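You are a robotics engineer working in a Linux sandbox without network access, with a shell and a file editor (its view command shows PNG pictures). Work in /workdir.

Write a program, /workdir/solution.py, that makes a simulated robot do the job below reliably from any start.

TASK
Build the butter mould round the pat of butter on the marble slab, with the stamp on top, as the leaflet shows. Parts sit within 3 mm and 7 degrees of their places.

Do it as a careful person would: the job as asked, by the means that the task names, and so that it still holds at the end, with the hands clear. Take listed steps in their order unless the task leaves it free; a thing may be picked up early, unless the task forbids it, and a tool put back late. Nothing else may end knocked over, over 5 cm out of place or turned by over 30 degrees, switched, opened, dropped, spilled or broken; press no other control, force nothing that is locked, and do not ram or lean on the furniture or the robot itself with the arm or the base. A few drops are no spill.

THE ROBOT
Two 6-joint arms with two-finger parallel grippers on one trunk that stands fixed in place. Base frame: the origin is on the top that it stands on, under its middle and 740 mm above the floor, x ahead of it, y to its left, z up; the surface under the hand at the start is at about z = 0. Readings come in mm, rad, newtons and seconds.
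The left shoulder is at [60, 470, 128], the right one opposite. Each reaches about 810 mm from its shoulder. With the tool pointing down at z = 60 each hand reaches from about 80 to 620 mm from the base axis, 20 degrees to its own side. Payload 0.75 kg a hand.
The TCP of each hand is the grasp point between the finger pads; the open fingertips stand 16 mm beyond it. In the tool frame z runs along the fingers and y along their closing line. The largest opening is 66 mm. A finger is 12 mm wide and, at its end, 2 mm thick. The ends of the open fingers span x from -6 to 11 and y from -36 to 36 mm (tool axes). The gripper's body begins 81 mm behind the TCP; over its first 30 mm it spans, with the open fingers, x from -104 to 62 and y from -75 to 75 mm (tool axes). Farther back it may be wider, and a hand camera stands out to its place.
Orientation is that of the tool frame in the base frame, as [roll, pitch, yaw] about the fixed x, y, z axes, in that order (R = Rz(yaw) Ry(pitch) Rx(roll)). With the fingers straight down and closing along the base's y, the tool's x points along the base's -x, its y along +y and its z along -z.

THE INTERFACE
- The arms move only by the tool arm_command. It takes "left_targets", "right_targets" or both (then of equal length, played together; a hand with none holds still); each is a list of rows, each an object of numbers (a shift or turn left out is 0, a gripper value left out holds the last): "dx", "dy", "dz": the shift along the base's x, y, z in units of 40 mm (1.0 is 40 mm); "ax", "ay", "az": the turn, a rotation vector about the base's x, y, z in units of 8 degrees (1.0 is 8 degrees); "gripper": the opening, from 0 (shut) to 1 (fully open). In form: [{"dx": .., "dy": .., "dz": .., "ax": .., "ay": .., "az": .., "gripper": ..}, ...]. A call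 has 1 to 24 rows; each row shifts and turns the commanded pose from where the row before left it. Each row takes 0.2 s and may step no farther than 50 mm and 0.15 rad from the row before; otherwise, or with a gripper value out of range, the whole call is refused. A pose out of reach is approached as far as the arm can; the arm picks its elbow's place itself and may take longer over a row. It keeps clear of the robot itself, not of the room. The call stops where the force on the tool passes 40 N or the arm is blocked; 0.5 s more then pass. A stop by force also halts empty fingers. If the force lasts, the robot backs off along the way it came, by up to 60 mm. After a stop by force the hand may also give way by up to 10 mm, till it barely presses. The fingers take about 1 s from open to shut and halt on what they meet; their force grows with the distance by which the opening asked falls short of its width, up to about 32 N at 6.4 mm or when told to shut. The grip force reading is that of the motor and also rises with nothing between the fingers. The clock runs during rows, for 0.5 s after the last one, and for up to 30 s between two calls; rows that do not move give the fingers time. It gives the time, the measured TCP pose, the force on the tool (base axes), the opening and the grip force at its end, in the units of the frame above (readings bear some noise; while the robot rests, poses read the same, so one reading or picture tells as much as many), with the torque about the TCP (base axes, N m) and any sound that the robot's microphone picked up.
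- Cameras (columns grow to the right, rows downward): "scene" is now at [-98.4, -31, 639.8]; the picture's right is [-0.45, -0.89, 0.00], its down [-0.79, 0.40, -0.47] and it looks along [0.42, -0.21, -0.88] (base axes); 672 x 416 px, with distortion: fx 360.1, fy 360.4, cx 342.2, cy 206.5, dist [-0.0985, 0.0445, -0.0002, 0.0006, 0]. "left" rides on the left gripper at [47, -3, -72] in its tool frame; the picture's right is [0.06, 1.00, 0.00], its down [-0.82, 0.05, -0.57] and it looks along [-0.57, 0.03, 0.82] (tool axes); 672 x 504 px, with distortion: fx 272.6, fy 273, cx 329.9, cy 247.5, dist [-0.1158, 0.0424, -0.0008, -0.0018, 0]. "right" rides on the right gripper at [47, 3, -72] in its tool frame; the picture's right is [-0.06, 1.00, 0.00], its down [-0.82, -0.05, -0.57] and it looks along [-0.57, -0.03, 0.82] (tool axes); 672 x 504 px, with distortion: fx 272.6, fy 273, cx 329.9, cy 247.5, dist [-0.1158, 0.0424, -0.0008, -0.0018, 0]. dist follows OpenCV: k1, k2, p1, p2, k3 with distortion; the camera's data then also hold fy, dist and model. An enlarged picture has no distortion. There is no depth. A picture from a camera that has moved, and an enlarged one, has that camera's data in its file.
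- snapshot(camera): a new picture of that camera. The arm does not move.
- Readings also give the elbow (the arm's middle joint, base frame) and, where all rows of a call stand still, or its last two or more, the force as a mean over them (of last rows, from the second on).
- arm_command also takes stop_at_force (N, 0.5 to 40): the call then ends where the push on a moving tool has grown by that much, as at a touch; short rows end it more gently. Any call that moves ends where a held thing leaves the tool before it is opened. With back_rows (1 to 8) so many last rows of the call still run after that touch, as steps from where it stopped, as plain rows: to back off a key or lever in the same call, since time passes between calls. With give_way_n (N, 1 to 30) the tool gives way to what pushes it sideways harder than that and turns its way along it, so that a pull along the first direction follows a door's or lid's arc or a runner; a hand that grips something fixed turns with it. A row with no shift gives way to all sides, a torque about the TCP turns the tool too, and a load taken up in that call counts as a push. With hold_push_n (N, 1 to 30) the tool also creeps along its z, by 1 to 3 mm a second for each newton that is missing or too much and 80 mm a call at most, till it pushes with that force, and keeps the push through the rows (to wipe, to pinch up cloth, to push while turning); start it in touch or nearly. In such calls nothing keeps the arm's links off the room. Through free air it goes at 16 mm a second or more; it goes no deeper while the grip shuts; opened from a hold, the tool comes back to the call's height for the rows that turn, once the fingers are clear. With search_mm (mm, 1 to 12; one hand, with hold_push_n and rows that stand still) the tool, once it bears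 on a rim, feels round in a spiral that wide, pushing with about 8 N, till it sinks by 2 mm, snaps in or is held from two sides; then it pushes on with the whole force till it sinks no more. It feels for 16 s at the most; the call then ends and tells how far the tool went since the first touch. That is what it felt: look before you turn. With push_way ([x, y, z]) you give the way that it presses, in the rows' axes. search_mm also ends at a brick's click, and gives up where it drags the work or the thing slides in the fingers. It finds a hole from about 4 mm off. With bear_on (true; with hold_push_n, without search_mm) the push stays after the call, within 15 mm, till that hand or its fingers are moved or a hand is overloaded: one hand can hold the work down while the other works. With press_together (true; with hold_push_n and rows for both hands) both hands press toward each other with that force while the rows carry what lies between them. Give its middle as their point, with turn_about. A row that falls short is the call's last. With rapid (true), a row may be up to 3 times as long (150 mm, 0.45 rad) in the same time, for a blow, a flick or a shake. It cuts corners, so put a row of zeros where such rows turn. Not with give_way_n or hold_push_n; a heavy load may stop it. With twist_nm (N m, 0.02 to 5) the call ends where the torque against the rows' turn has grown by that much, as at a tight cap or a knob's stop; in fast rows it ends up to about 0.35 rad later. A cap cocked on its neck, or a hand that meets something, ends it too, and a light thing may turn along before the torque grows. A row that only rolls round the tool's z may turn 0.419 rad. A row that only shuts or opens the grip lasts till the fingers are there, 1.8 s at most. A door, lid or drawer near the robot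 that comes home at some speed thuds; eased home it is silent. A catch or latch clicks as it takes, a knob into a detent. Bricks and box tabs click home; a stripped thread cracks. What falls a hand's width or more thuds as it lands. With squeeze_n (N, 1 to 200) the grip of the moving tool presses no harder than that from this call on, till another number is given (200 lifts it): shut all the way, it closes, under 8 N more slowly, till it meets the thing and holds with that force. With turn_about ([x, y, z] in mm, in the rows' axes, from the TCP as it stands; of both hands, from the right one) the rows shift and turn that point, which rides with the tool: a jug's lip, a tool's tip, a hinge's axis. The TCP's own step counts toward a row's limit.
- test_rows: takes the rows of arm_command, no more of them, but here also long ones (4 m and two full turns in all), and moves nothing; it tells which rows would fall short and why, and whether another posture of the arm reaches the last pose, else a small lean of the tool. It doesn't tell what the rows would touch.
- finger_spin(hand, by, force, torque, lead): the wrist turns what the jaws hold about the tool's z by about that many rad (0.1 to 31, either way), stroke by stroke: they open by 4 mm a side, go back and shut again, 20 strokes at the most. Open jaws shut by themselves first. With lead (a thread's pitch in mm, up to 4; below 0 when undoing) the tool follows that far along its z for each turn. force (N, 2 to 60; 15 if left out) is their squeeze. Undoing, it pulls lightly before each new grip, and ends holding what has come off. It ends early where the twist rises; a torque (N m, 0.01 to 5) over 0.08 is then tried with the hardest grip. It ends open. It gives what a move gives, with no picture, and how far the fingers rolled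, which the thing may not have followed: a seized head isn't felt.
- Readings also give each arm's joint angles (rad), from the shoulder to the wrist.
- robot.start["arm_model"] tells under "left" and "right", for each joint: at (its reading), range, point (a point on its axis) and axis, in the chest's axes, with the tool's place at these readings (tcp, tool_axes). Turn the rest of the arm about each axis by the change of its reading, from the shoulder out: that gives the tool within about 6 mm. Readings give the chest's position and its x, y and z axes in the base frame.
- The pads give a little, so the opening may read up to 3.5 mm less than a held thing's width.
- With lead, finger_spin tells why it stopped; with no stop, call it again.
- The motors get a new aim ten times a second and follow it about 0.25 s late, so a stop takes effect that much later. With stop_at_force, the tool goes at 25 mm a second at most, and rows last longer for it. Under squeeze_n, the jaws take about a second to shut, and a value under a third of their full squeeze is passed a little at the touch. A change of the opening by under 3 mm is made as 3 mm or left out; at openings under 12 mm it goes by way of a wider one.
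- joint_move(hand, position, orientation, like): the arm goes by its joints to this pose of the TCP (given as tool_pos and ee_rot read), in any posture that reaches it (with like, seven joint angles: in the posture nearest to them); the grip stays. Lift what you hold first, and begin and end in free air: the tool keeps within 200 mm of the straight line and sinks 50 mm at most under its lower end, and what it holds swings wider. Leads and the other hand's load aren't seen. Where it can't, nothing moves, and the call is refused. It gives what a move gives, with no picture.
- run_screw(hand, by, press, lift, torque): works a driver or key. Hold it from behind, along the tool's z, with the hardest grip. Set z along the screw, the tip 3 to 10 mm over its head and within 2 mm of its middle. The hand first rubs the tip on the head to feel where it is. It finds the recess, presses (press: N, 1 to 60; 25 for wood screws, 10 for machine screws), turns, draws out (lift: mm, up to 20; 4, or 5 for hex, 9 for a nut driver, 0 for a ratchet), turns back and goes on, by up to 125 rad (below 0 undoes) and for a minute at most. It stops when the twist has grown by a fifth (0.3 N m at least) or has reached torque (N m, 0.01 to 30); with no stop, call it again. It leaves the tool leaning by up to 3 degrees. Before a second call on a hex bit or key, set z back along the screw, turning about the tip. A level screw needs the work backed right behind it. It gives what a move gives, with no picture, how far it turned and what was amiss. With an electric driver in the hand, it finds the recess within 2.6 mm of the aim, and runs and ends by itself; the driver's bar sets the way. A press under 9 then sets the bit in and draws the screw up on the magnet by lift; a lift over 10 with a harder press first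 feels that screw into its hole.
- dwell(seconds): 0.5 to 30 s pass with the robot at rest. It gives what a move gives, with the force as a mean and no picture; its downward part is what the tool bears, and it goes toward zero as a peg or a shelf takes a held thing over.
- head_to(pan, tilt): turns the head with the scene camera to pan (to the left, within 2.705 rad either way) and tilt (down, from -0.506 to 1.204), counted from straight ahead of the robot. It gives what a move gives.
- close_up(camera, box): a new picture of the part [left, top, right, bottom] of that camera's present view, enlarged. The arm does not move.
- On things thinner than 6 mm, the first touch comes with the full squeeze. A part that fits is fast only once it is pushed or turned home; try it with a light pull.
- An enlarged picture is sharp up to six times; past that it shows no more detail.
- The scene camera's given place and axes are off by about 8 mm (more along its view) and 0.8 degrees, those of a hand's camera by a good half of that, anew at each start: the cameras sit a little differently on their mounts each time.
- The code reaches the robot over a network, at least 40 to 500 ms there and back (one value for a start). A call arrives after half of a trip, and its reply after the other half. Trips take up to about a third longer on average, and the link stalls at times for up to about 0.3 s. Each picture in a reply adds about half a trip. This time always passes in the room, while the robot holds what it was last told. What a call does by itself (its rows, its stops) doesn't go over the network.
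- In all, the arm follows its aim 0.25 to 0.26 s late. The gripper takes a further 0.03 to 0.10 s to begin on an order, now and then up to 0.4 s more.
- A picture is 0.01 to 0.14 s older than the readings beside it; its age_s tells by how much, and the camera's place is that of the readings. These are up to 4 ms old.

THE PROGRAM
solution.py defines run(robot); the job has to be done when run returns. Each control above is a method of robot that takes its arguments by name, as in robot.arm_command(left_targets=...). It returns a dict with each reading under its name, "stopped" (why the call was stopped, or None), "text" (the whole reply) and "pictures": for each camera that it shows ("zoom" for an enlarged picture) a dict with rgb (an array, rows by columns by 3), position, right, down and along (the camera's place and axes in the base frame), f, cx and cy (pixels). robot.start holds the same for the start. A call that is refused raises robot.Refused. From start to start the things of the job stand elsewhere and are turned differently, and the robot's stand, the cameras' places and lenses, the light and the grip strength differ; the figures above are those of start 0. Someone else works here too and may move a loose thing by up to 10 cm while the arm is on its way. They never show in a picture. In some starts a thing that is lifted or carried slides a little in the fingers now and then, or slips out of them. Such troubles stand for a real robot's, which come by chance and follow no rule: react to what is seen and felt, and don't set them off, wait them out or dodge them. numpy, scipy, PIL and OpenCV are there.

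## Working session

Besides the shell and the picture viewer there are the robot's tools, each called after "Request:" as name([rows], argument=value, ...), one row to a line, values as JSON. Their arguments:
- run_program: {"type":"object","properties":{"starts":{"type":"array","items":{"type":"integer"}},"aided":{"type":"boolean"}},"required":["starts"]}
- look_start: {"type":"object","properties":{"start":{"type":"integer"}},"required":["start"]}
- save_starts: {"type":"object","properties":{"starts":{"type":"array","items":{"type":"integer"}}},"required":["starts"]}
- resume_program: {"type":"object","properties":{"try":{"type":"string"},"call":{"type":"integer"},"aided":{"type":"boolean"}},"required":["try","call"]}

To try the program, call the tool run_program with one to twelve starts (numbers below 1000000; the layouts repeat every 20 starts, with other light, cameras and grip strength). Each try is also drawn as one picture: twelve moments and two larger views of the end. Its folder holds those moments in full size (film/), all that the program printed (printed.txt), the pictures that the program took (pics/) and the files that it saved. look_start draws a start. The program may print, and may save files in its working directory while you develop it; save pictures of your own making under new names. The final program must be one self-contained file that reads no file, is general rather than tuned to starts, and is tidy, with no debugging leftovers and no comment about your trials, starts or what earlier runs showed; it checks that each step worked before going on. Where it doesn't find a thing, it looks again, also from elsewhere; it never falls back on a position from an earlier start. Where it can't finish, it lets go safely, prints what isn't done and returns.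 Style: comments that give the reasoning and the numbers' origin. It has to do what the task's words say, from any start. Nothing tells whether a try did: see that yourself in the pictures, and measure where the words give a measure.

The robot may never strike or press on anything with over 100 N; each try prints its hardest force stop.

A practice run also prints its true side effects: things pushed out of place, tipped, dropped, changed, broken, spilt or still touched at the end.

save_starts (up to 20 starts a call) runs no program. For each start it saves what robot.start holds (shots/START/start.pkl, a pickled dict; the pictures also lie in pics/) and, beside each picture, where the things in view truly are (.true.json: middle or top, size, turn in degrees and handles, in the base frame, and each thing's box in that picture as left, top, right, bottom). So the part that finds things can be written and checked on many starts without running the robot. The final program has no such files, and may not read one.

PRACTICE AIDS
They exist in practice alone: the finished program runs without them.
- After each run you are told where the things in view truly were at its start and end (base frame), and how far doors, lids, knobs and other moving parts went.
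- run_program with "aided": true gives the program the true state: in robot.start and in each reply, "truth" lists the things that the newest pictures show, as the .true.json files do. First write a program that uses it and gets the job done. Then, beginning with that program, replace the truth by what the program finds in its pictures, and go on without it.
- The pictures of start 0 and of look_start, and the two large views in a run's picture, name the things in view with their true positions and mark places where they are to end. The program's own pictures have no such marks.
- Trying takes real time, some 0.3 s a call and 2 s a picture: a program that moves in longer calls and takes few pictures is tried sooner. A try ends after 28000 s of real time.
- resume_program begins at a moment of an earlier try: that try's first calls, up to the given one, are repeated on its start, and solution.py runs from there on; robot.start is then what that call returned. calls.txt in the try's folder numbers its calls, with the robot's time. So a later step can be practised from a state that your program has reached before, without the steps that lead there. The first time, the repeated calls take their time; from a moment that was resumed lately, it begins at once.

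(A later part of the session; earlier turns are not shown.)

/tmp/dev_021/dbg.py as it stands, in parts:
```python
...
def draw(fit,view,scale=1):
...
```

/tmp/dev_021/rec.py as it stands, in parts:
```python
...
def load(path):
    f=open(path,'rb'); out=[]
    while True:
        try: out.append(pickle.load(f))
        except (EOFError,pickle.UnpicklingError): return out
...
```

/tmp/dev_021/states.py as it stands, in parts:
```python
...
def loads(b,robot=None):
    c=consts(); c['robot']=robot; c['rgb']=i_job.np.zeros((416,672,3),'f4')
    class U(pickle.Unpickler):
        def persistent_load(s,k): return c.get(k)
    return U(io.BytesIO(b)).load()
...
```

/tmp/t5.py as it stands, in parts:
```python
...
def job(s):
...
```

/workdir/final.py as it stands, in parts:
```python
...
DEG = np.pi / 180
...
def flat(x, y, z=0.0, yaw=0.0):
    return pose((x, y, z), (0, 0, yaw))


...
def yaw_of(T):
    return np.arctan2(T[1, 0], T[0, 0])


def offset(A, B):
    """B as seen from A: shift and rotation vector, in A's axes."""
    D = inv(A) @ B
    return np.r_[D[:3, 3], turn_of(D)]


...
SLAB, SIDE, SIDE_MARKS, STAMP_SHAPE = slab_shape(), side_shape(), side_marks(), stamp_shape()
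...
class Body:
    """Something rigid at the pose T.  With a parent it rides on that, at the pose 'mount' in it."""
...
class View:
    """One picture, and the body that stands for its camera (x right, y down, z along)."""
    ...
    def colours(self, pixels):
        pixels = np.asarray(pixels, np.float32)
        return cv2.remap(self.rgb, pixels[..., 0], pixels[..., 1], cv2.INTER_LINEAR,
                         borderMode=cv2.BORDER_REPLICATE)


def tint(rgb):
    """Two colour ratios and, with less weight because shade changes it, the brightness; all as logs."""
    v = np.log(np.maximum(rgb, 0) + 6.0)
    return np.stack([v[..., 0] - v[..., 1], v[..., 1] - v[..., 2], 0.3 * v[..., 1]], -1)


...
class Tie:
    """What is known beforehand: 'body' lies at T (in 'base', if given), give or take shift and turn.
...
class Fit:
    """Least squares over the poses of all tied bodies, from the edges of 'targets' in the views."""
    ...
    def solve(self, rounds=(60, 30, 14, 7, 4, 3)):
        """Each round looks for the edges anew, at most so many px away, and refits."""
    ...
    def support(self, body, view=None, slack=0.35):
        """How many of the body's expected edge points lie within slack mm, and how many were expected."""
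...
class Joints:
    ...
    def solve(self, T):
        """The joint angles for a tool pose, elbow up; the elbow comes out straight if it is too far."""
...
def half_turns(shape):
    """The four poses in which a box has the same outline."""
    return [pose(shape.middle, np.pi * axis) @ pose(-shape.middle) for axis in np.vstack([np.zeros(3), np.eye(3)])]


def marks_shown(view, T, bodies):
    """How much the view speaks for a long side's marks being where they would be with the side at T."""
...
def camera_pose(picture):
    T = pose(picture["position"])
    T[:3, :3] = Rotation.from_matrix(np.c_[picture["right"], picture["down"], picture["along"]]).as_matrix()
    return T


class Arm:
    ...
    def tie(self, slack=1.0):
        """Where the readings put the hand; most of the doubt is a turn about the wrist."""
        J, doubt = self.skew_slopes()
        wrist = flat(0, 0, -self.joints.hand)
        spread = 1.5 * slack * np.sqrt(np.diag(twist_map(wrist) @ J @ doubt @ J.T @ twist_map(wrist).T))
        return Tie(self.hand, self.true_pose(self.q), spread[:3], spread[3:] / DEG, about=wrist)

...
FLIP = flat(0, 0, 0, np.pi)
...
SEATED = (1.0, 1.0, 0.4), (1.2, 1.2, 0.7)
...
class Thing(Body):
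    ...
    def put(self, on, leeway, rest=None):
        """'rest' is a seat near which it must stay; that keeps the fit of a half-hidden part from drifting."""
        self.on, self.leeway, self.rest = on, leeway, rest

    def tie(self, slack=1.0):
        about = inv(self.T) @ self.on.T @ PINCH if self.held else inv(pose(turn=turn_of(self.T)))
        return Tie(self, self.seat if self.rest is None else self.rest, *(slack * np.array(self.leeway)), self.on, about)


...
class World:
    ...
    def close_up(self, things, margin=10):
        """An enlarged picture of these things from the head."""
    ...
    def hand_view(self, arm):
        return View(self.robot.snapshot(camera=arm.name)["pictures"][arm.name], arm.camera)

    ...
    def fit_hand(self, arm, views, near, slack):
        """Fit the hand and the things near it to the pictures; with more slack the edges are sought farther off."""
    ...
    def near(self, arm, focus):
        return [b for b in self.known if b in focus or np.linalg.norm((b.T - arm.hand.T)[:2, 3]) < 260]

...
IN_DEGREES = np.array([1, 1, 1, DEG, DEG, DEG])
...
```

View /workdir/runs/022_start21/film.png

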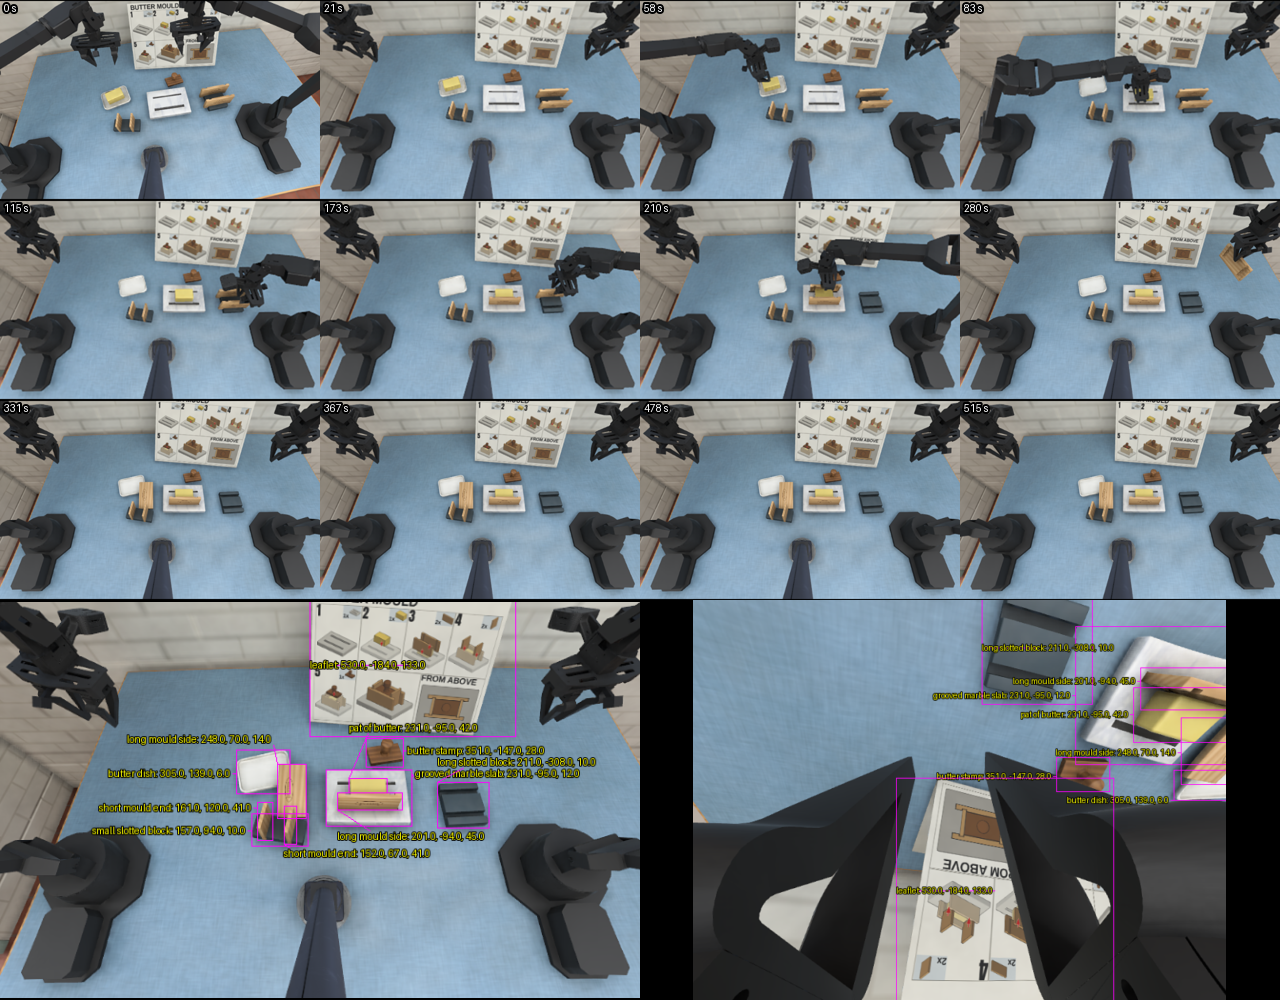

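```bash
cd /workdir; ls runs/022_start21 runs/022_start21/pics | head -30; ls runs/022_start21/pics | wc -l; sed -n 1,400p runs/022_start21/calls.txt | cut -c1-150 | awk 'NR>100 && NR<260'
```

```text
runs/022_start21:
calls.txt
film
film.png
pics
printed.txt
solution.py

runs/022_start21/pics:
000_left.json
000_left.png
000_right.json
000_right.png
000_scene.json
000_scene.png
005_left.json
005_left.png
008_right.json
008_right.png
012_scene.json
012_scene.png
013_zoom.json
013_zoom.png
014_zoom.json
014_zoom.png
016_zoom.json
016_zoom.png
017_zoom.json
017_zoom.png
018_zoom.json
392
101 123.0 s close_up
102 127.6 s arm_command
103 127.7 s snapshot
104 127.8 s close_up
105 131.4 s arm_command
106 131.5 s snapshot
107 131.6 s close_up
108 134.2 s arm_command
109 135.4 s arm_command
110 135.5 s snapshot
111 135.6 s close_up
112 137.9 s arm_command
113 139.1 s arm_command
114 139.1 s snapshot
115 139.2 s close_up
116 145.1 s arm_command
117 145.9 s arm_command
118 146.0 s snapshot
119 146.2 s close_up
120 149.6 s arm_command
121 149.7 s snapshot
122 149.8 s close_up
123 151.9 s arm_command
124 151.9 s snapshot
125 152.1 s close_up
126 153.6 s arm_command
127 154.7 s arm_command
128 157.1 s arm_command
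129 157.2 s snapshot
130 157.2 s close_up
131 163.3 s arm_command
132 164.9 s arm_command
133 166.1 s arm_command
134 166.1 s snapshot
135 166.2 s close_up
136 169.1 s arm_command
137 169.2 s snapshot
138 169.3 s close_up
139 171.5 s arm_command
140 172.7 s arm_command
141 172.8 s snapshot
142 172.9 s close_up
143 174.1 s arm_command
144 175.5 s arm_command
145 177.9 s arm_command
146 178.0 s snapshot
147 178.1 s close_up
148 184.4 s arm_command
149 186.0 s arm_command
150 186.1 s snapshot
151 186.2 s close_up
152 189.4 s arm_command
153 192.0 s dwell
154 195.0 s arm_command
155 198.6 s arm_command
156 198.7 s snapshot
157 198.8 s close_up
158 199.0 s close_up
159 199.1 s close_up
160 199.3 s close_up
161 199.5 s close_up
162 199.6 s close_up
163 203.4 s arm_command
164 204.7 s arm_command
165 204.8 s snapshot
166 204.9 s close_up
167 207.6 s arm_command
168 207.6 s snapshot
169 207.7 s close_up
170 210.4 s arm_command
171 211.6 s arm_command
172 212.7 s arm_command
173 212.8 s snapshot
174 212.9 s close_up
175 214.4 s arm_command
176 215.7 s arm_command
177 218.7 s arm_command
178 218.8 s snapshot
179 218.9 s close_up
180 225.9 s arm_command
181 225.9 s snapshot
182 226.1 s close_up
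183 229.0 s arm_command
184 230.3 s arm_command
185 230.4 s snapshot
186 230.5 s close_up
187 232.5 s arm_command
188 235.1 s dwell
189 238.3 s arm_command
190 243.8 s arm_command
191 245.8 s arm_command
192 245.8 s snapshot
193 245.9 s close_up
194 260.1 s arm_command
195 260.1 s snapshot
196 260.2 s close_up
197 260.4 s close_up
198 260.6 s close_up
199 260.8 s close_up
200 263.5 s dwell
201 266.0 s arm_command
202 266.0 s snapshot
203 266.1 s close_up
204 279.4 s arm_command
205 279.5 s snapshot
206 279.6 s close_up
207 279.8 s close_up
208 280.0 s close_up
209 280.2 s close_up
210 282.9 s dwell
211 285.4 s arm_command
212 285.4 s snapshot
213 285.5 s close_up
214 300.9 s arm_command
215 302.8 s arm_command
216 304.0 s arm_command
217 307.9 s arm_command
218 312.2 s arm_command
219 312.2 s snapshot
220 312.3 s close_up
221 312.6 s close_up
222 312.7 s close_up
223 312.9 s close_up
224 313.1 s close_up
225 317.9 s arm_command
226 318.9 s arm_command
227 318.9 s snapshot
228 319.0 s close_up
229 323.5 s dwell
230 325.9 s arm_command
231 330.5 s arm_command
232 330.6 s snapshot
233 330.7 s close_up
234 330.9 s close_up
235 331.1 s close_up
236 331.3 s close_up
237 336.1 s arm_command
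238 337.1 s arm_command
239 337.2 s snapshot
240 337.3 s close_up
241 341.8 s dwell
242 344.2 s arm_command
243 348.9 s arm_command
244 348.9 s snapshot
245 349.0 s close_up
246 349.5 s close_up
247 349.6 s close_up
248 349.8 s close_up
249 354.7 s arm_command
250 355.6 s arm_command
251 355.7 s snapshot
252 355.8 s close_up
253 360.3 s dwell
254 362.7 s arm_command
255 367.4 s arm_command
256 367.4 s snapshot
257 367.5 s close_up
258 367.8 s close_up
259 367.9 s close_up
```

```bash
cd /workdir && cat dev/mont.py; ls runs/022_start21/pics | grep png | tr '\n' ' ' | cut -c1-3000; cat > /tmp/pm.py <<'EOF'
import sys,glob,cv2,numpy as np
d=sys.argv[1]; cols=int(sys.argv[2]); ims=[]
for n in sys.argv[3:]:
    for f in sorted(glob.glob(f'/workdir/runs/{d}/pics/{int(n):03d}_*.png')):
        im=cv2.imread(f); im=cv2.resize(im,(560,int(560*im.shape[0]/im.shape[1]))); c=np.zeros((420,560,3),'u1'); c[:im.shape[0]]=im[:420]
        cv2.putText(c,f.split('/')[-1],(5,20),0,.7,(0,255,255),2); ims.append(c)
while len(ims)%cols: ims.append(ims[0]*0)
cv2.imwrite('/tmp/v.jpg',np.vstack([np.hstack(ims[i:i+cols]) for i in range(0,len(ims),cols)]))
EOF
python3 /tmp/pm.py 022_start21 3 151 157 174 179 181 182 185 186 192 193 202 203
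```

```text
import sys, numpy as np, cv2
def mont(ims,cols,out,scale=1):
    h=max(i.shape[0] for i in ims); w=max(i.shape[1] for i in ims)
    rows=(len(ims)+cols-1)//cols
    W=np.zeros((h*rows,w*cols,3),np.uint8)
    for k,i in enumerate(ims): W[(k//cols)*h:(k//cols)*h+i.shape[0],(k%cols)*w:(k%cols)*w+i.shape[1]]=i
    if scale!=1: W=cv2.resize(W,None,fx=scale,fy=scale,interpolation=cv2.INTER_AREA)
    cv2.imwrite(out,W[...,::-1])
000_left.png 000_right.png 000_scene.png 005_left.png 008_right.png 012_scene.png 013_zoom.png 014_zoom.png 016_zoom.png 017_zoom.png 018_zoom.png 022_left.png 023_zoom.png 025_left.png 026_zoom.png 029_left.png 030_zoom.png 039_scene.png 040_zoom.png 041_zoom.png 042_zoom.png 043_zoom.png 044_zoom.png 048_left.png 049_zoom.png 051_left.png 052_zoom.png 055_left.png 056_zoom.png 061_left.png 062_zoom.png 064_left.png 065_zoom.png 068_left.png 069_zoom.png 071_left.png 072_zoom.png 074_left.png 075_zoom.png 081_left.png 082_zoom.png 086_left.png 087_zoom.png 090_left.png 091_zoom.png 094_left.png 095_zoom.png 098_left.png 099_zoom.png 104_right.png 105_zoom.png 108_right.png 109_zoom.png 111_right.png 112_zoom.png 117_right.png 118_zoom.png 120_right.png 121_zoom.png 124_right.png 125_zoom.png 128_right.png 129_zoom.png 133_right.png 134_zoom.png 137_right.png 138_zoom.png 141_right.png 142_zoom.png 144_right.png 145_zoom.png 149_right.png 150_zoom.png 155_right.png 156_zoom.png 158_right.png 159_zoom.png 163_right.png 164_zoom.png 168_right.png 169_zoom.png 173_right.png 174_zoom.png 180_scene.png 181_zoom.png 182_zoom.png 183_zoom.png 184_zoom.png 185_zoom.png 186_zoom.png 189_right.png 190_zoom.png 192_right.png 193_zoom.png 198_right.png 199_zoom.png 203_right.png 204_zoom.png 207_right.png 208_zoom.png 211_right.png 212_zoom.png 219_right.png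 220_zoom.png 223_scene.png 224_zoom.png 225_zoom.png 226_zoom.png 227_zoom.png 230_right.png 231_zoom.png 234_scene.png 235_zoom.png 236_zoom.png 237_zoom.png 238_zoom.png 241_right.png 242_zoom.png 249_scene.png 250_zoom.png 251_zoom.png 252_zoom.png 253_zoom.png 254_zoom.png 257_right.png 258_zoom.png 263_scene.png 264_zoom.png 265_zoom.png 266_zoom.png 267_zoom.png 270_right.png 271_zoom.png 276_scene.png 277_zoom.png 278_zoom.png 279_zoom.png 280_zoom.png 283_right.png 284_zoom.png 289_scene.png 290_zoom.png 291_zoom.png 292_zoom.png 293_zoom.png 296_right.png 297_zoom.png 301_scene.png 302_zoom.png 303_zoom.png 304_zoom.png 305_zoom.png 308_right.png 309_zoom.png 313_scene.png 314_zoom.png 315_zoom.png 316_zoom.png 317_zoom.png 320_right.png 321_zoom.png 325_scene.png 326_zoom.png 327_zoom.png 328_zoom.png 329_zoom.png 332_right.png 333_zoom.png 337_scene.png 338_zoom.png 339_zoom.png 340_zoom.png 341_zoom.png 344_right.png 345_zoom.png 349_scene.png 350_zoom.png 351_zoom.png 352_zoom.png 353_zoom.png 356_right.png 357_zoom.png 361_scene.png 362_zoom.png 363_zoom.png 364_zoom.png 365_zoom.png 368_right.png 369_zoom.png 373_scene.png 374_zoom.png 375_zoom.png 376_zoom.png 377_zoom.png 380_right.png 381_zoom.png 
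```

View /tmp/v.jpg

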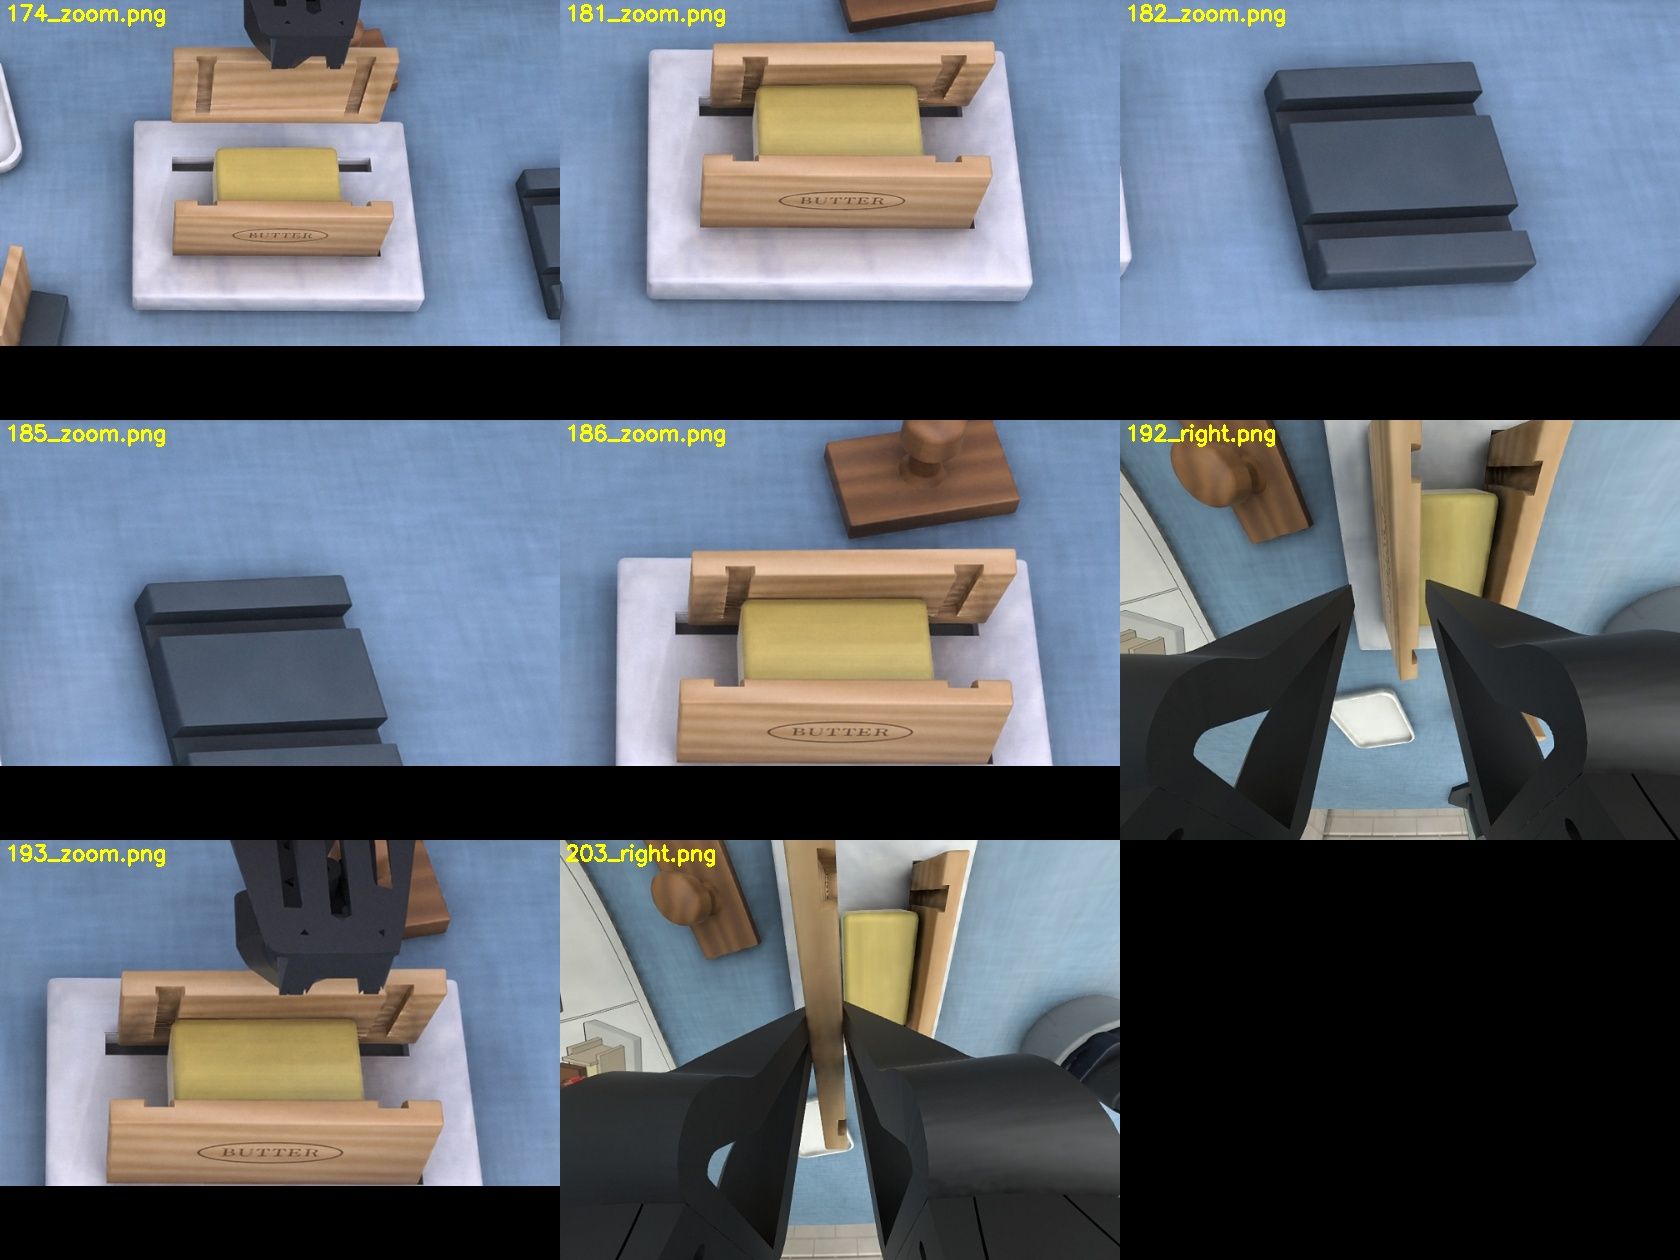

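```bash
cd /workdir && python3 /tmp/pm.py 022_start21 3 204 207 208 211 212 219 220 230 231 241 242 254 257 258 270; sed -n 1,60p runs/022_start21/calls.txt | tr '\n' ';'
```

```text
1 2.6 s dwell;2 5.8 s arm_command;3 6.8 s arm_command;4 6.9 s snapshot;5 9.8 s arm_command;6 10.7 s arm_command;7 10.8 s snapshot;8 12.1 s head_to;9 13.1 s dwell;10 13.2 s snapshot;11 16.5 s close_up;12 21.3 s close_up;13 22.5 s close_up;14 23.0 s close_up;15 23.6 s close_up;16 30.0 s arm_command;17 31.0 s arm_command;18 31.1 s snapshot;19 31.2 s close_up;20 34.0 s arm_command;21 34.1 s snapshot;22 34.2 s close_up;23 37.1 s arm_command;24 37.1 s snapshot;25 37.3 s close_up;26 38.5 s arm_command;27 41.3 s arm_command;28 43.6 s arm_command;29 46.1 s dwell;30 49.3 s arm_command;31 52.5 s arm_command;32 52.6 s snapshot;33 52.7 s close_up;34 52.8 s close_up;35 53.0 s close_up;36 53.2 s close_up;37 53.4 s close_up;38 56.7 s arm_command;39 58.5 s arm_command;40 58.5 s snapshot;41 58.6 s close_up;42 61.1 s arm_command;43 61.1 s snapshot;44 61.2 s close_up;45 64.1 s arm_command;46 64.2 s snapshot;47 64.3 s close_up;48 65.5 s arm_command;49 67.9 s arm_command;50 70.2 s arm_command;51 70.3 s snapshot;52 70.4 s close_up;53 73.9 s arm_command;54 74.0 s snapshot;55 74.1 s close_up;56 77.1 s arm_command;57 77.2 s snapshot;58 77.3 s close_up;59 79.3 s arm_command;60 79.4 s snapshot;
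```

View /tmp/v.jpg

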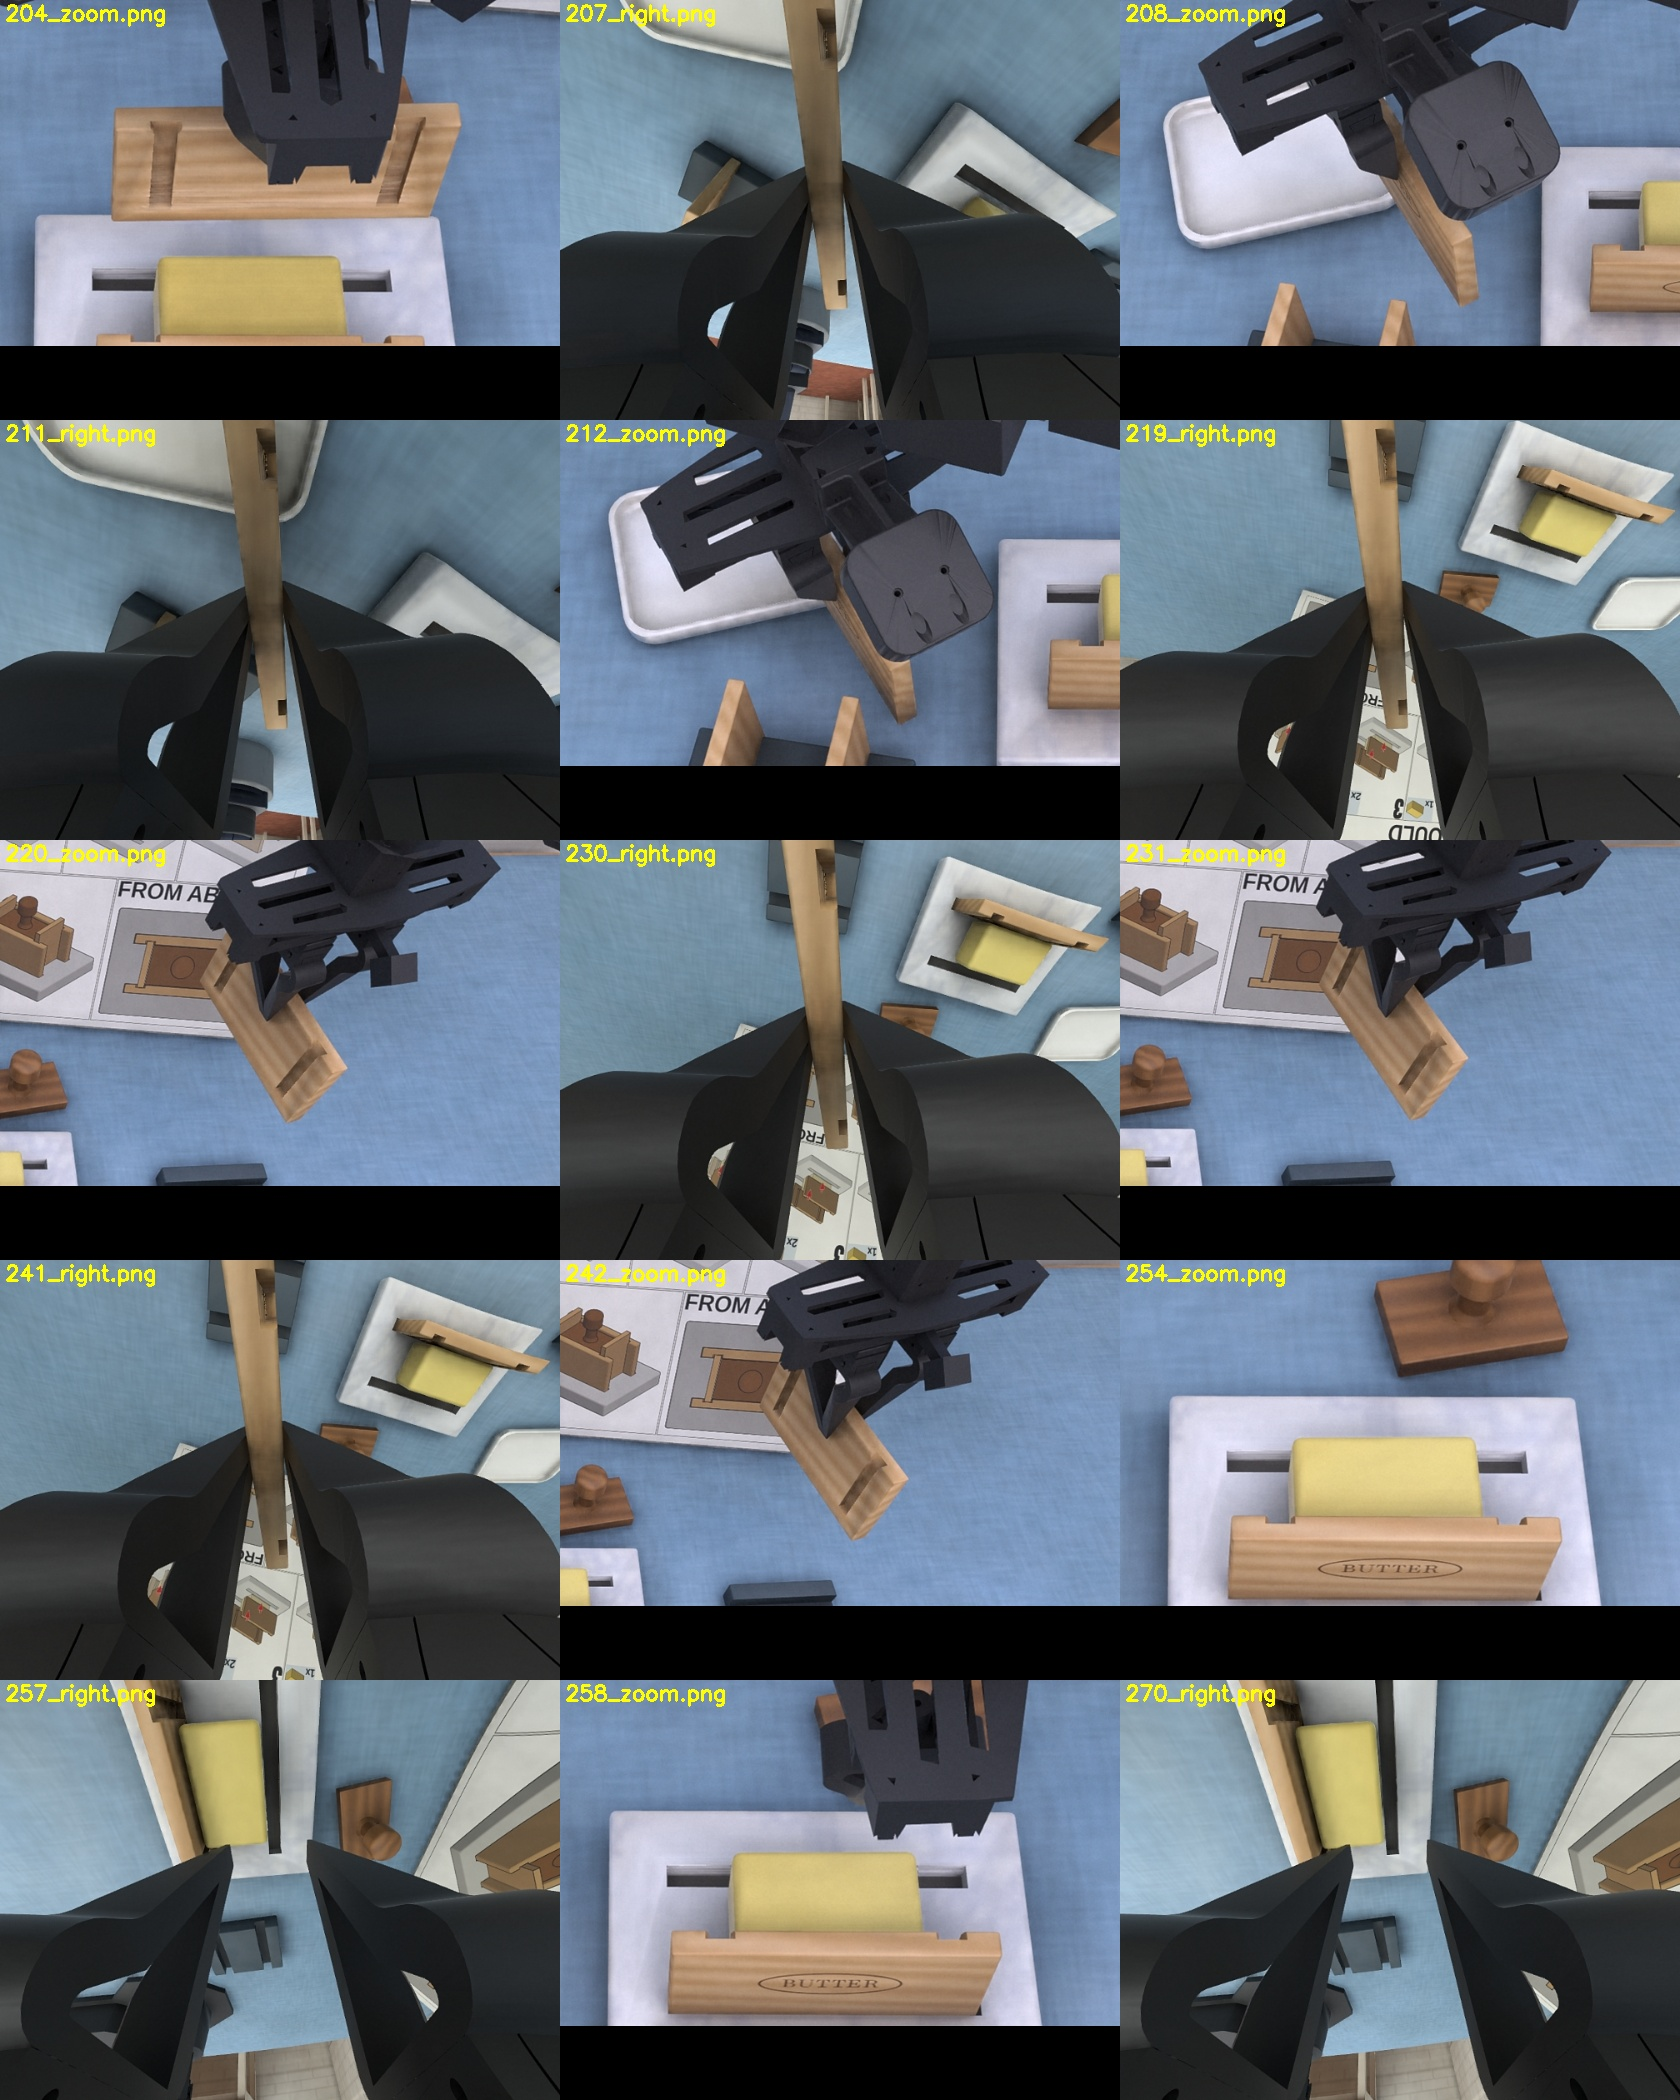

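```bash
cd /workdir && grep -l "left the tool\|fingers are empty" runs/*/printed.txt | tr '\n' ' '; cat > /tmp/slips.py <<'EOF'
import sys,glob,os; sys.path.insert(0,'/workdir/dev')
from rec import load
import numpy as np
for p in sorted(glob.glob('runs/*/printed.txt')):
    d=os.path.dirname(p)
    if not os.path.exists(d+'/rec.pkl') or 'left the tool' not in open(p).read(): continue
    L=load(d+'/rec.pkl')
    for i,(n,k,r) in enumerate(L):
        if r.get('stopped') and 'left the tool' in r['stopped']:
            h='left' if 'left_targets' in k else 'right'
            j=max(j for j in range(i) if 'squeeze_n' in L[j][1])
            mv=[x for x in L[j+1:i+1] if x[0]=='arm_command']
            print(d,i,'w',L[j][2][h+'_width'],'moves',len(mv),'dt %.1f'%(r['t']-L[j][2]['t']),'row',r['stopped'].split()[3],'of',len(k[h+'_targets']),'from',L[j][2][h+'_tool_pos'],'at',r[h+'_tool_pos'],'w',r[h+'_width'],r.get('sound'))
EOF
python3 /tmp/slips.py
```

```text
runs/017_start8/printed.txt runs/019_start3/printed.txt runs/019_start6/printed.txt runs/020_start6/printed.txt runs/021_start3/printed.txt runs/022_start21/printed.txt runs/017_start8 115 w 10.0 moves 1 dt 2.3 row 8 of 9 from [317.1, -272.9, 72.3] at [317.8, -272.6, 112.0] w 0.0 None
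runs/019_start3 122 w 9.9 moves 2 dt 8.2 row 11 of 24 from [353.0, -120.1, 76.1] at [322.0, -57.6, 158.8] w 0.0 None
runs/019_start6 110 w 10.1 moves 3 dt 11.7 row 9 of 9 from [301.7, -235.3, 74.2] at [253.2, 0.7, 138.0] w 0.0 None
runs/020_start6 64 w 9.8 moves 2 dt 6.3 row 9 of 15 from [252.2, -212.5, 74.1] at [168.4, -127.0, 147.4] w 0.0 None
runs/021_start3 259 w 26.4 moves 1 dt 1.7 row 5 of 9 from [154.6, -203.3, 55.4] at [154.6, -203.5, 86.6] w 0.0 None
```

```bash
cd /workdir && cat > /tmp/t7.py <<'EOF'
# rebuild the moments of 022_start21 from its pictures
import sys,json; sys.path.insert(0,'/tmp'); sys.path.insert(0,'/workdir/dev')
from t5 import *
from dbg import draw
j=job(1); w=j.world
def view(n,cam):
    f=f'/workdir/runs/022_start21/pics/{n:03d}_{cam}'; p=json.load(open(f+'.json')); p['rgb']=cv2.imread(f+'.png')[...,::-1]
    return View(p,Body('c',T=camera_pose(p)))
print(w.slab.T[:3,3],yaw_of(w.slab.T)/DEG,[b.T[:3,3] for b in w.sides])
w.pat.T=w.slab.T@flat(0,0,24); w.sides[0].T=w.slab.T@flat(0,-30.5,14); print(w.sides[0].T[:3,3])
for b in (w.pat,w.sides[0]): b.put(w.slab,SEATED)
s=w.sides[1]; w.lost.add(s)
ims=[]
for n,start in ((186,None),(254,'prev'),(254,None)):
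    v=view(n,'zoom'); w.lost.add(s)
    Fit([v],[w.slab,w.pat,w.sides[0]],w.known,[Tie(v.camera,v.camera.T,(7,7,14),.8)]).solve((80,60,40,20,10,5,3))
    s.put(w.slab,SEATED); s.T=prev if start else w.slab.T@FLIP@flat(0,-30.5,14)
    fit=Fit([v],[s],w.known+[s],[s.tie(3)]).solve((30,20,12,7,4,3)); prev=s.T if n==186 else prev
    print(n,offset(w.slab.T@FLIP@flat(0,-30.5,14),s.T)/IN_DEGREES,fit.support(s,None,.5),[marks_shown(v,s.T@t,w.known+[s]) for t in half_turns(SIDE)])
    ims.append(draw(fit,v))
cv2.imwrite('/tmp/v.jpg',np.hstack(ims)[...,::-1])
EOF
python3 /tmp/t7.py
```

```text
[231. -95.   0.] -91.0 [array([ 185., -309.,    8.]), array([ 241., -307.,    8.])]
[200.5  -94.47  14.  ]
186 [-4.23  0.38  0.03 -0.54 -0.76  1.16] (67, 77) [4.644140243530273, 0.0, 0.9001190066337585, -0.6946154832839966]
254 [-8.7   2.16  0.09 -3.2  -3.62  2.13] (53, 75) [-1.700312614440918, 0.0, 0.1027161180973053, -0.9642446041107178]
254 [-0.    2.09 -0.19 -3.08 -0.03 -0.02] (52, 75) [-2.073918342590332, 0.0, -0.4922218918800354, -0.9745988845825195]
```

View /tmp/v.jpg

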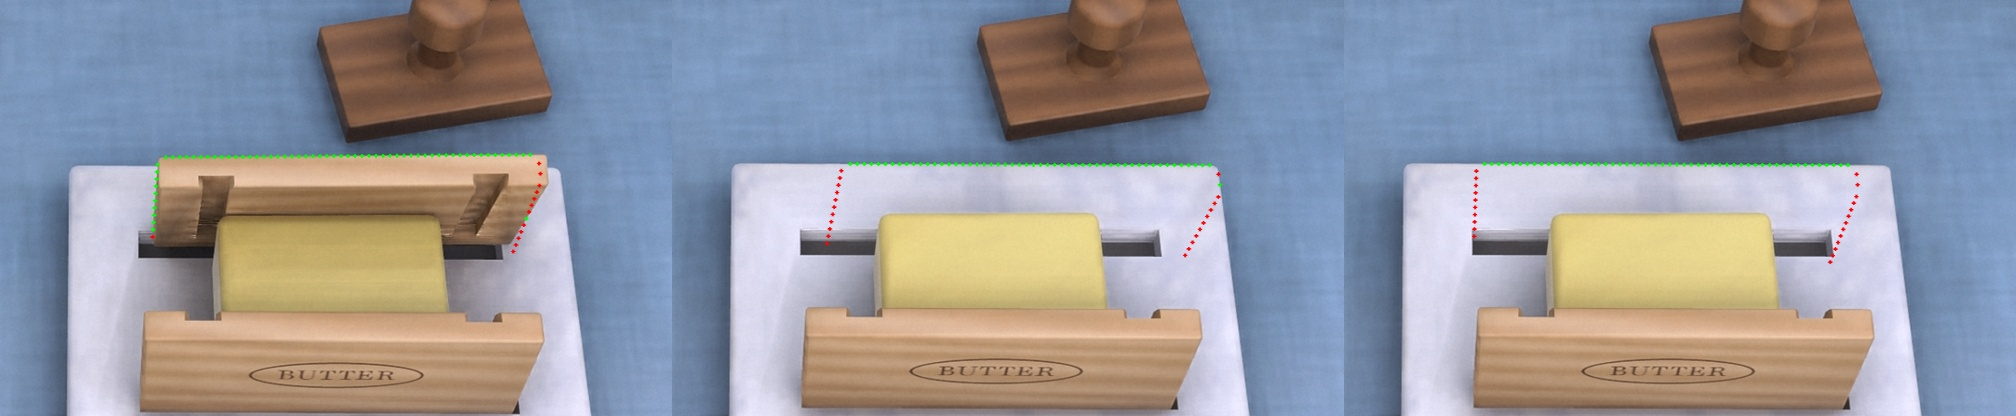

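```bash
cd /workdir && cat > /tmp/looks.py <<'EOF'
"""iterate over the recorded looks of runs: yields (run, n, world, arm, focus, views, truth)"""
import sys,glob,pickle; sys.path.insert(0,'/workdir/dev')
from i_job import *
import states
from rec import load
DEBUG.out='/tmp/dump'; DEBUG.save=False
class Fake:
    truth=None;n=0
    def __init__(s,calls): s.calls=list(calls)
    def __getattr__(s,name):
        def call(**kw):
            n,k,r=s.calls.pop(0); assert n==name,(n,name); return r
        return call
DEBUG.robot=Fake([])
def fix(w,L,R):
    for arm in w.arms:
        arm.side=np.sign(arm.joints.shoulder[1]); arm.robot=R
        if 'table_tint' in globals(): arm.camera.table=table_tint(L[0][2]['pictures'][arm.name]['rgb'])
    if 'table_tint' in globals(): w.head.table=table_tint(next(r['pictures']['scene']['rgb'] for n,k,r in L if n=='snapshot' and 'scene' in r['pictures']))
def looks(pattern,every=1,kind='look'):
    for d in sorted(glob.glob('/workdir/runs/'+pattern)):
        try: S=load(d+'/states.pkl')
        except FileNotFoundError: continue
        L=load(d+'/rec.pkl')
        for n,k,b in [s for s in S if s[1]==kind][::every]:
            R=Fake(L[n+1:n+12]); w,a=states.loads(b,R); fix(w,L,R)
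            if n+2>=len(L): continue
            yield d.split('/')[-1],n,w,a,L
EOF
cat > /tmp/t8.py <<'EOF'
import sys; sys.path.insert(0,'/tmp')
from looks import *
import collections
def ref(rgb):
    t=tint(cv2.GaussianBlur(np.float32(rgb),(0,0),.6)); wm=t[...,0]+t[...,1]; return np.median(t[wm<np.percentile(wm,15)],0)
st=collections.defaultdict(list)
for pat in ('021_*','019_start1*'):
  for run,n,w,(arm,focus),L in looks(pat,6):
    views=[w.hand_view(arm),w.close_up(focus)]
    fit=w.fit_hand(arm,views,w.near(arm,focus),1)
    refs=[ref(L[0][2]['pictures'][arm.name]['rgb']),ref(next(r['pictures']['scene']['rgb'] for n,k,r in L if n=='snapshot' and 'scene' in r['pictures']))]
    for v,b,m in fit.seen:
        g=m['found']&(np.abs(m['left'])<1.2); k=views.index(v)
        if not g.any(): continue
        p=m['px']+(m['off']-3)[:,None]*m['normal']
        t=tint(v.colours(p[g][:,None])[:,0])-refs[k]
        st[(b.shape.colour,k)]+=list(t[:,0]+t[:,1])
        if b is w.slab: st[('slab',run,arm.name if k==0 else 'head')]+=[np.median(t[:,0]+t[:,1])]
for k in sorted(st,key=str):
    print(k,len(st[k]),np.percentile(st[k],(1,5,25,50,75,95,99)) if k[0]!='slab' else np.percentile(st[k],(0,50,100)))
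EOF
time python3 /tmp/t8.py
```

```text
Traceback (most recent call last):
  File "/tmp/t8.py", line 10, in <module>
    fit=w.fit_hand(arm,views,w.near(arm,focus),1)
  File "/workdir/dev/g_world.py", line 143, in fit_hand
    ties = [arm.tie(slack)] + [b.tie(slack * (2 if b is load and gone > 0.08 else 1)) for b in self.known]
                               ~~~~~^^^^^^^^^^^^^^^^^^^^^^^^^^^^^^^^^^^^^^^^^^^^^^^^^
  File "/workdir/dev/g_world.py", line 45, in tie
    return Tie(self, self.seat if self.rest is None else self.rest, *(slack * np.array(self.leeway)), self.on, about)
                                                                      ~~~~~~^~~~~~~~~~~~~~~~~~~~~~~
TypeError: unsupported operand type(s) for *: 'int' and 'NoneType'

real	0m55.065s
user	0m55.608s
sys	0m2.497s
```

```bash
cd /workdir && sed -i "s/            if n+2>=len(L): continue/            if n+2>=len(L) or any(b.leeway is None for b in w.things): continue/" /tmp/looks.py && time python3 /tmp/t8.py
```

```text
('slab', '019_start1', 'head') 9 [0.3  0.34 0.36]
('slab', '019_start1', 'left') 3 [0.33 0.34 0.34]
('slab', '019_start1', 'right') 8 [0.3  0.34 0.36]
('slab', '019_start11', 'head') 15 [0.32 0.33 0.36]
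('slab', '019_start11', 'left') 5 [0.32 0.33 0.35]
('slab', '019_start11', 'right') 12 [0.3  0.32 0.34]
('slab', '019_start13', 'head') 14 [0.33 0.35 0.37]
('slab', '019_start13', 'left') 9 [0.32 0.34 0.39]
('slab', '019_start13', 'right') 5 [0.29 0.33 0.33]
('slab', '019_start14', 'head') 7 [0.32 0.36 0.39]
('slab', '019_start14', 'left') 3 [0.31 0.32 0.34]
('slab', '019_start14', 'right') 9 [0.29 0.32 0.35]
('slab', '021_start15', 'head') 12 [0.33 0.33 0.34]
('slab', '021_start15', 'left') 5 [0.32 0.33 0.39]
('slab', '021_start15', 'right') 8 [0.27 0.34 0.35]
('slab', '021_start3', 'head') 9 [0.33 0.34 0.35]
('slab', '021_start3', 'left') 7 [0.32 0.33 0.37]
('slab', '021_start3', 'right') 6 [0.32 0.34 0.35]
('slab', '021_start6', 'head') 13 [0.32 0.33 0.33]
('slab', '021_start6', 'left') 7 [0.3  0.31 0.32]
('slab', '021_start6', 'right') 7 [0.24 0.31 0.33]
('slab', '021_start9', 'head') 12 [0.34 0.35 0.36]
('slab', '021_start9', 'left') 6 [0.33 0.36 0.39]
('slab', '021_start9', 'right') 6 [0.32 0.34 0.39]
(1, 0) 5358 [0.25 0.28 0.31 0.33 0.35 0.38 0.42]
(1, 1) 6862 [0.27 0.3  0.32 0.34 0.39 0.44 0.46]
(3, 0) 8848 [0.63 0.71 0.76 0.8  0.84 0.91 0.95]
(3, 1) 7237 [0.62 0.73 0.82 0.86 0.9  0.95 0.98]
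(4, 0) 1679 [0.51 0.64 0.77 0.85 0.91 0.99 1.03]
(4, 1) 1161 [0.52 0.7  0.82 0.92 0.97 1.04 1.07]
(5, 0) 2199 [0.61 0.65 0.85 0.91 0.96 1.03 1.09]
(5, 1) 1657 [0.69 0.8  0.91 0.95 1.04 1.13 1.19]
(6, 0) 2829 [-0.03 -0.    0.07  0.12  0.16  0.23  0.32]
(6, 1) 4042 [0.01 0.03 0.06 0.09 0.13 0.17 0.22]
real	1m3.407s
user	1m4.991s
sys	0m2.250s
```

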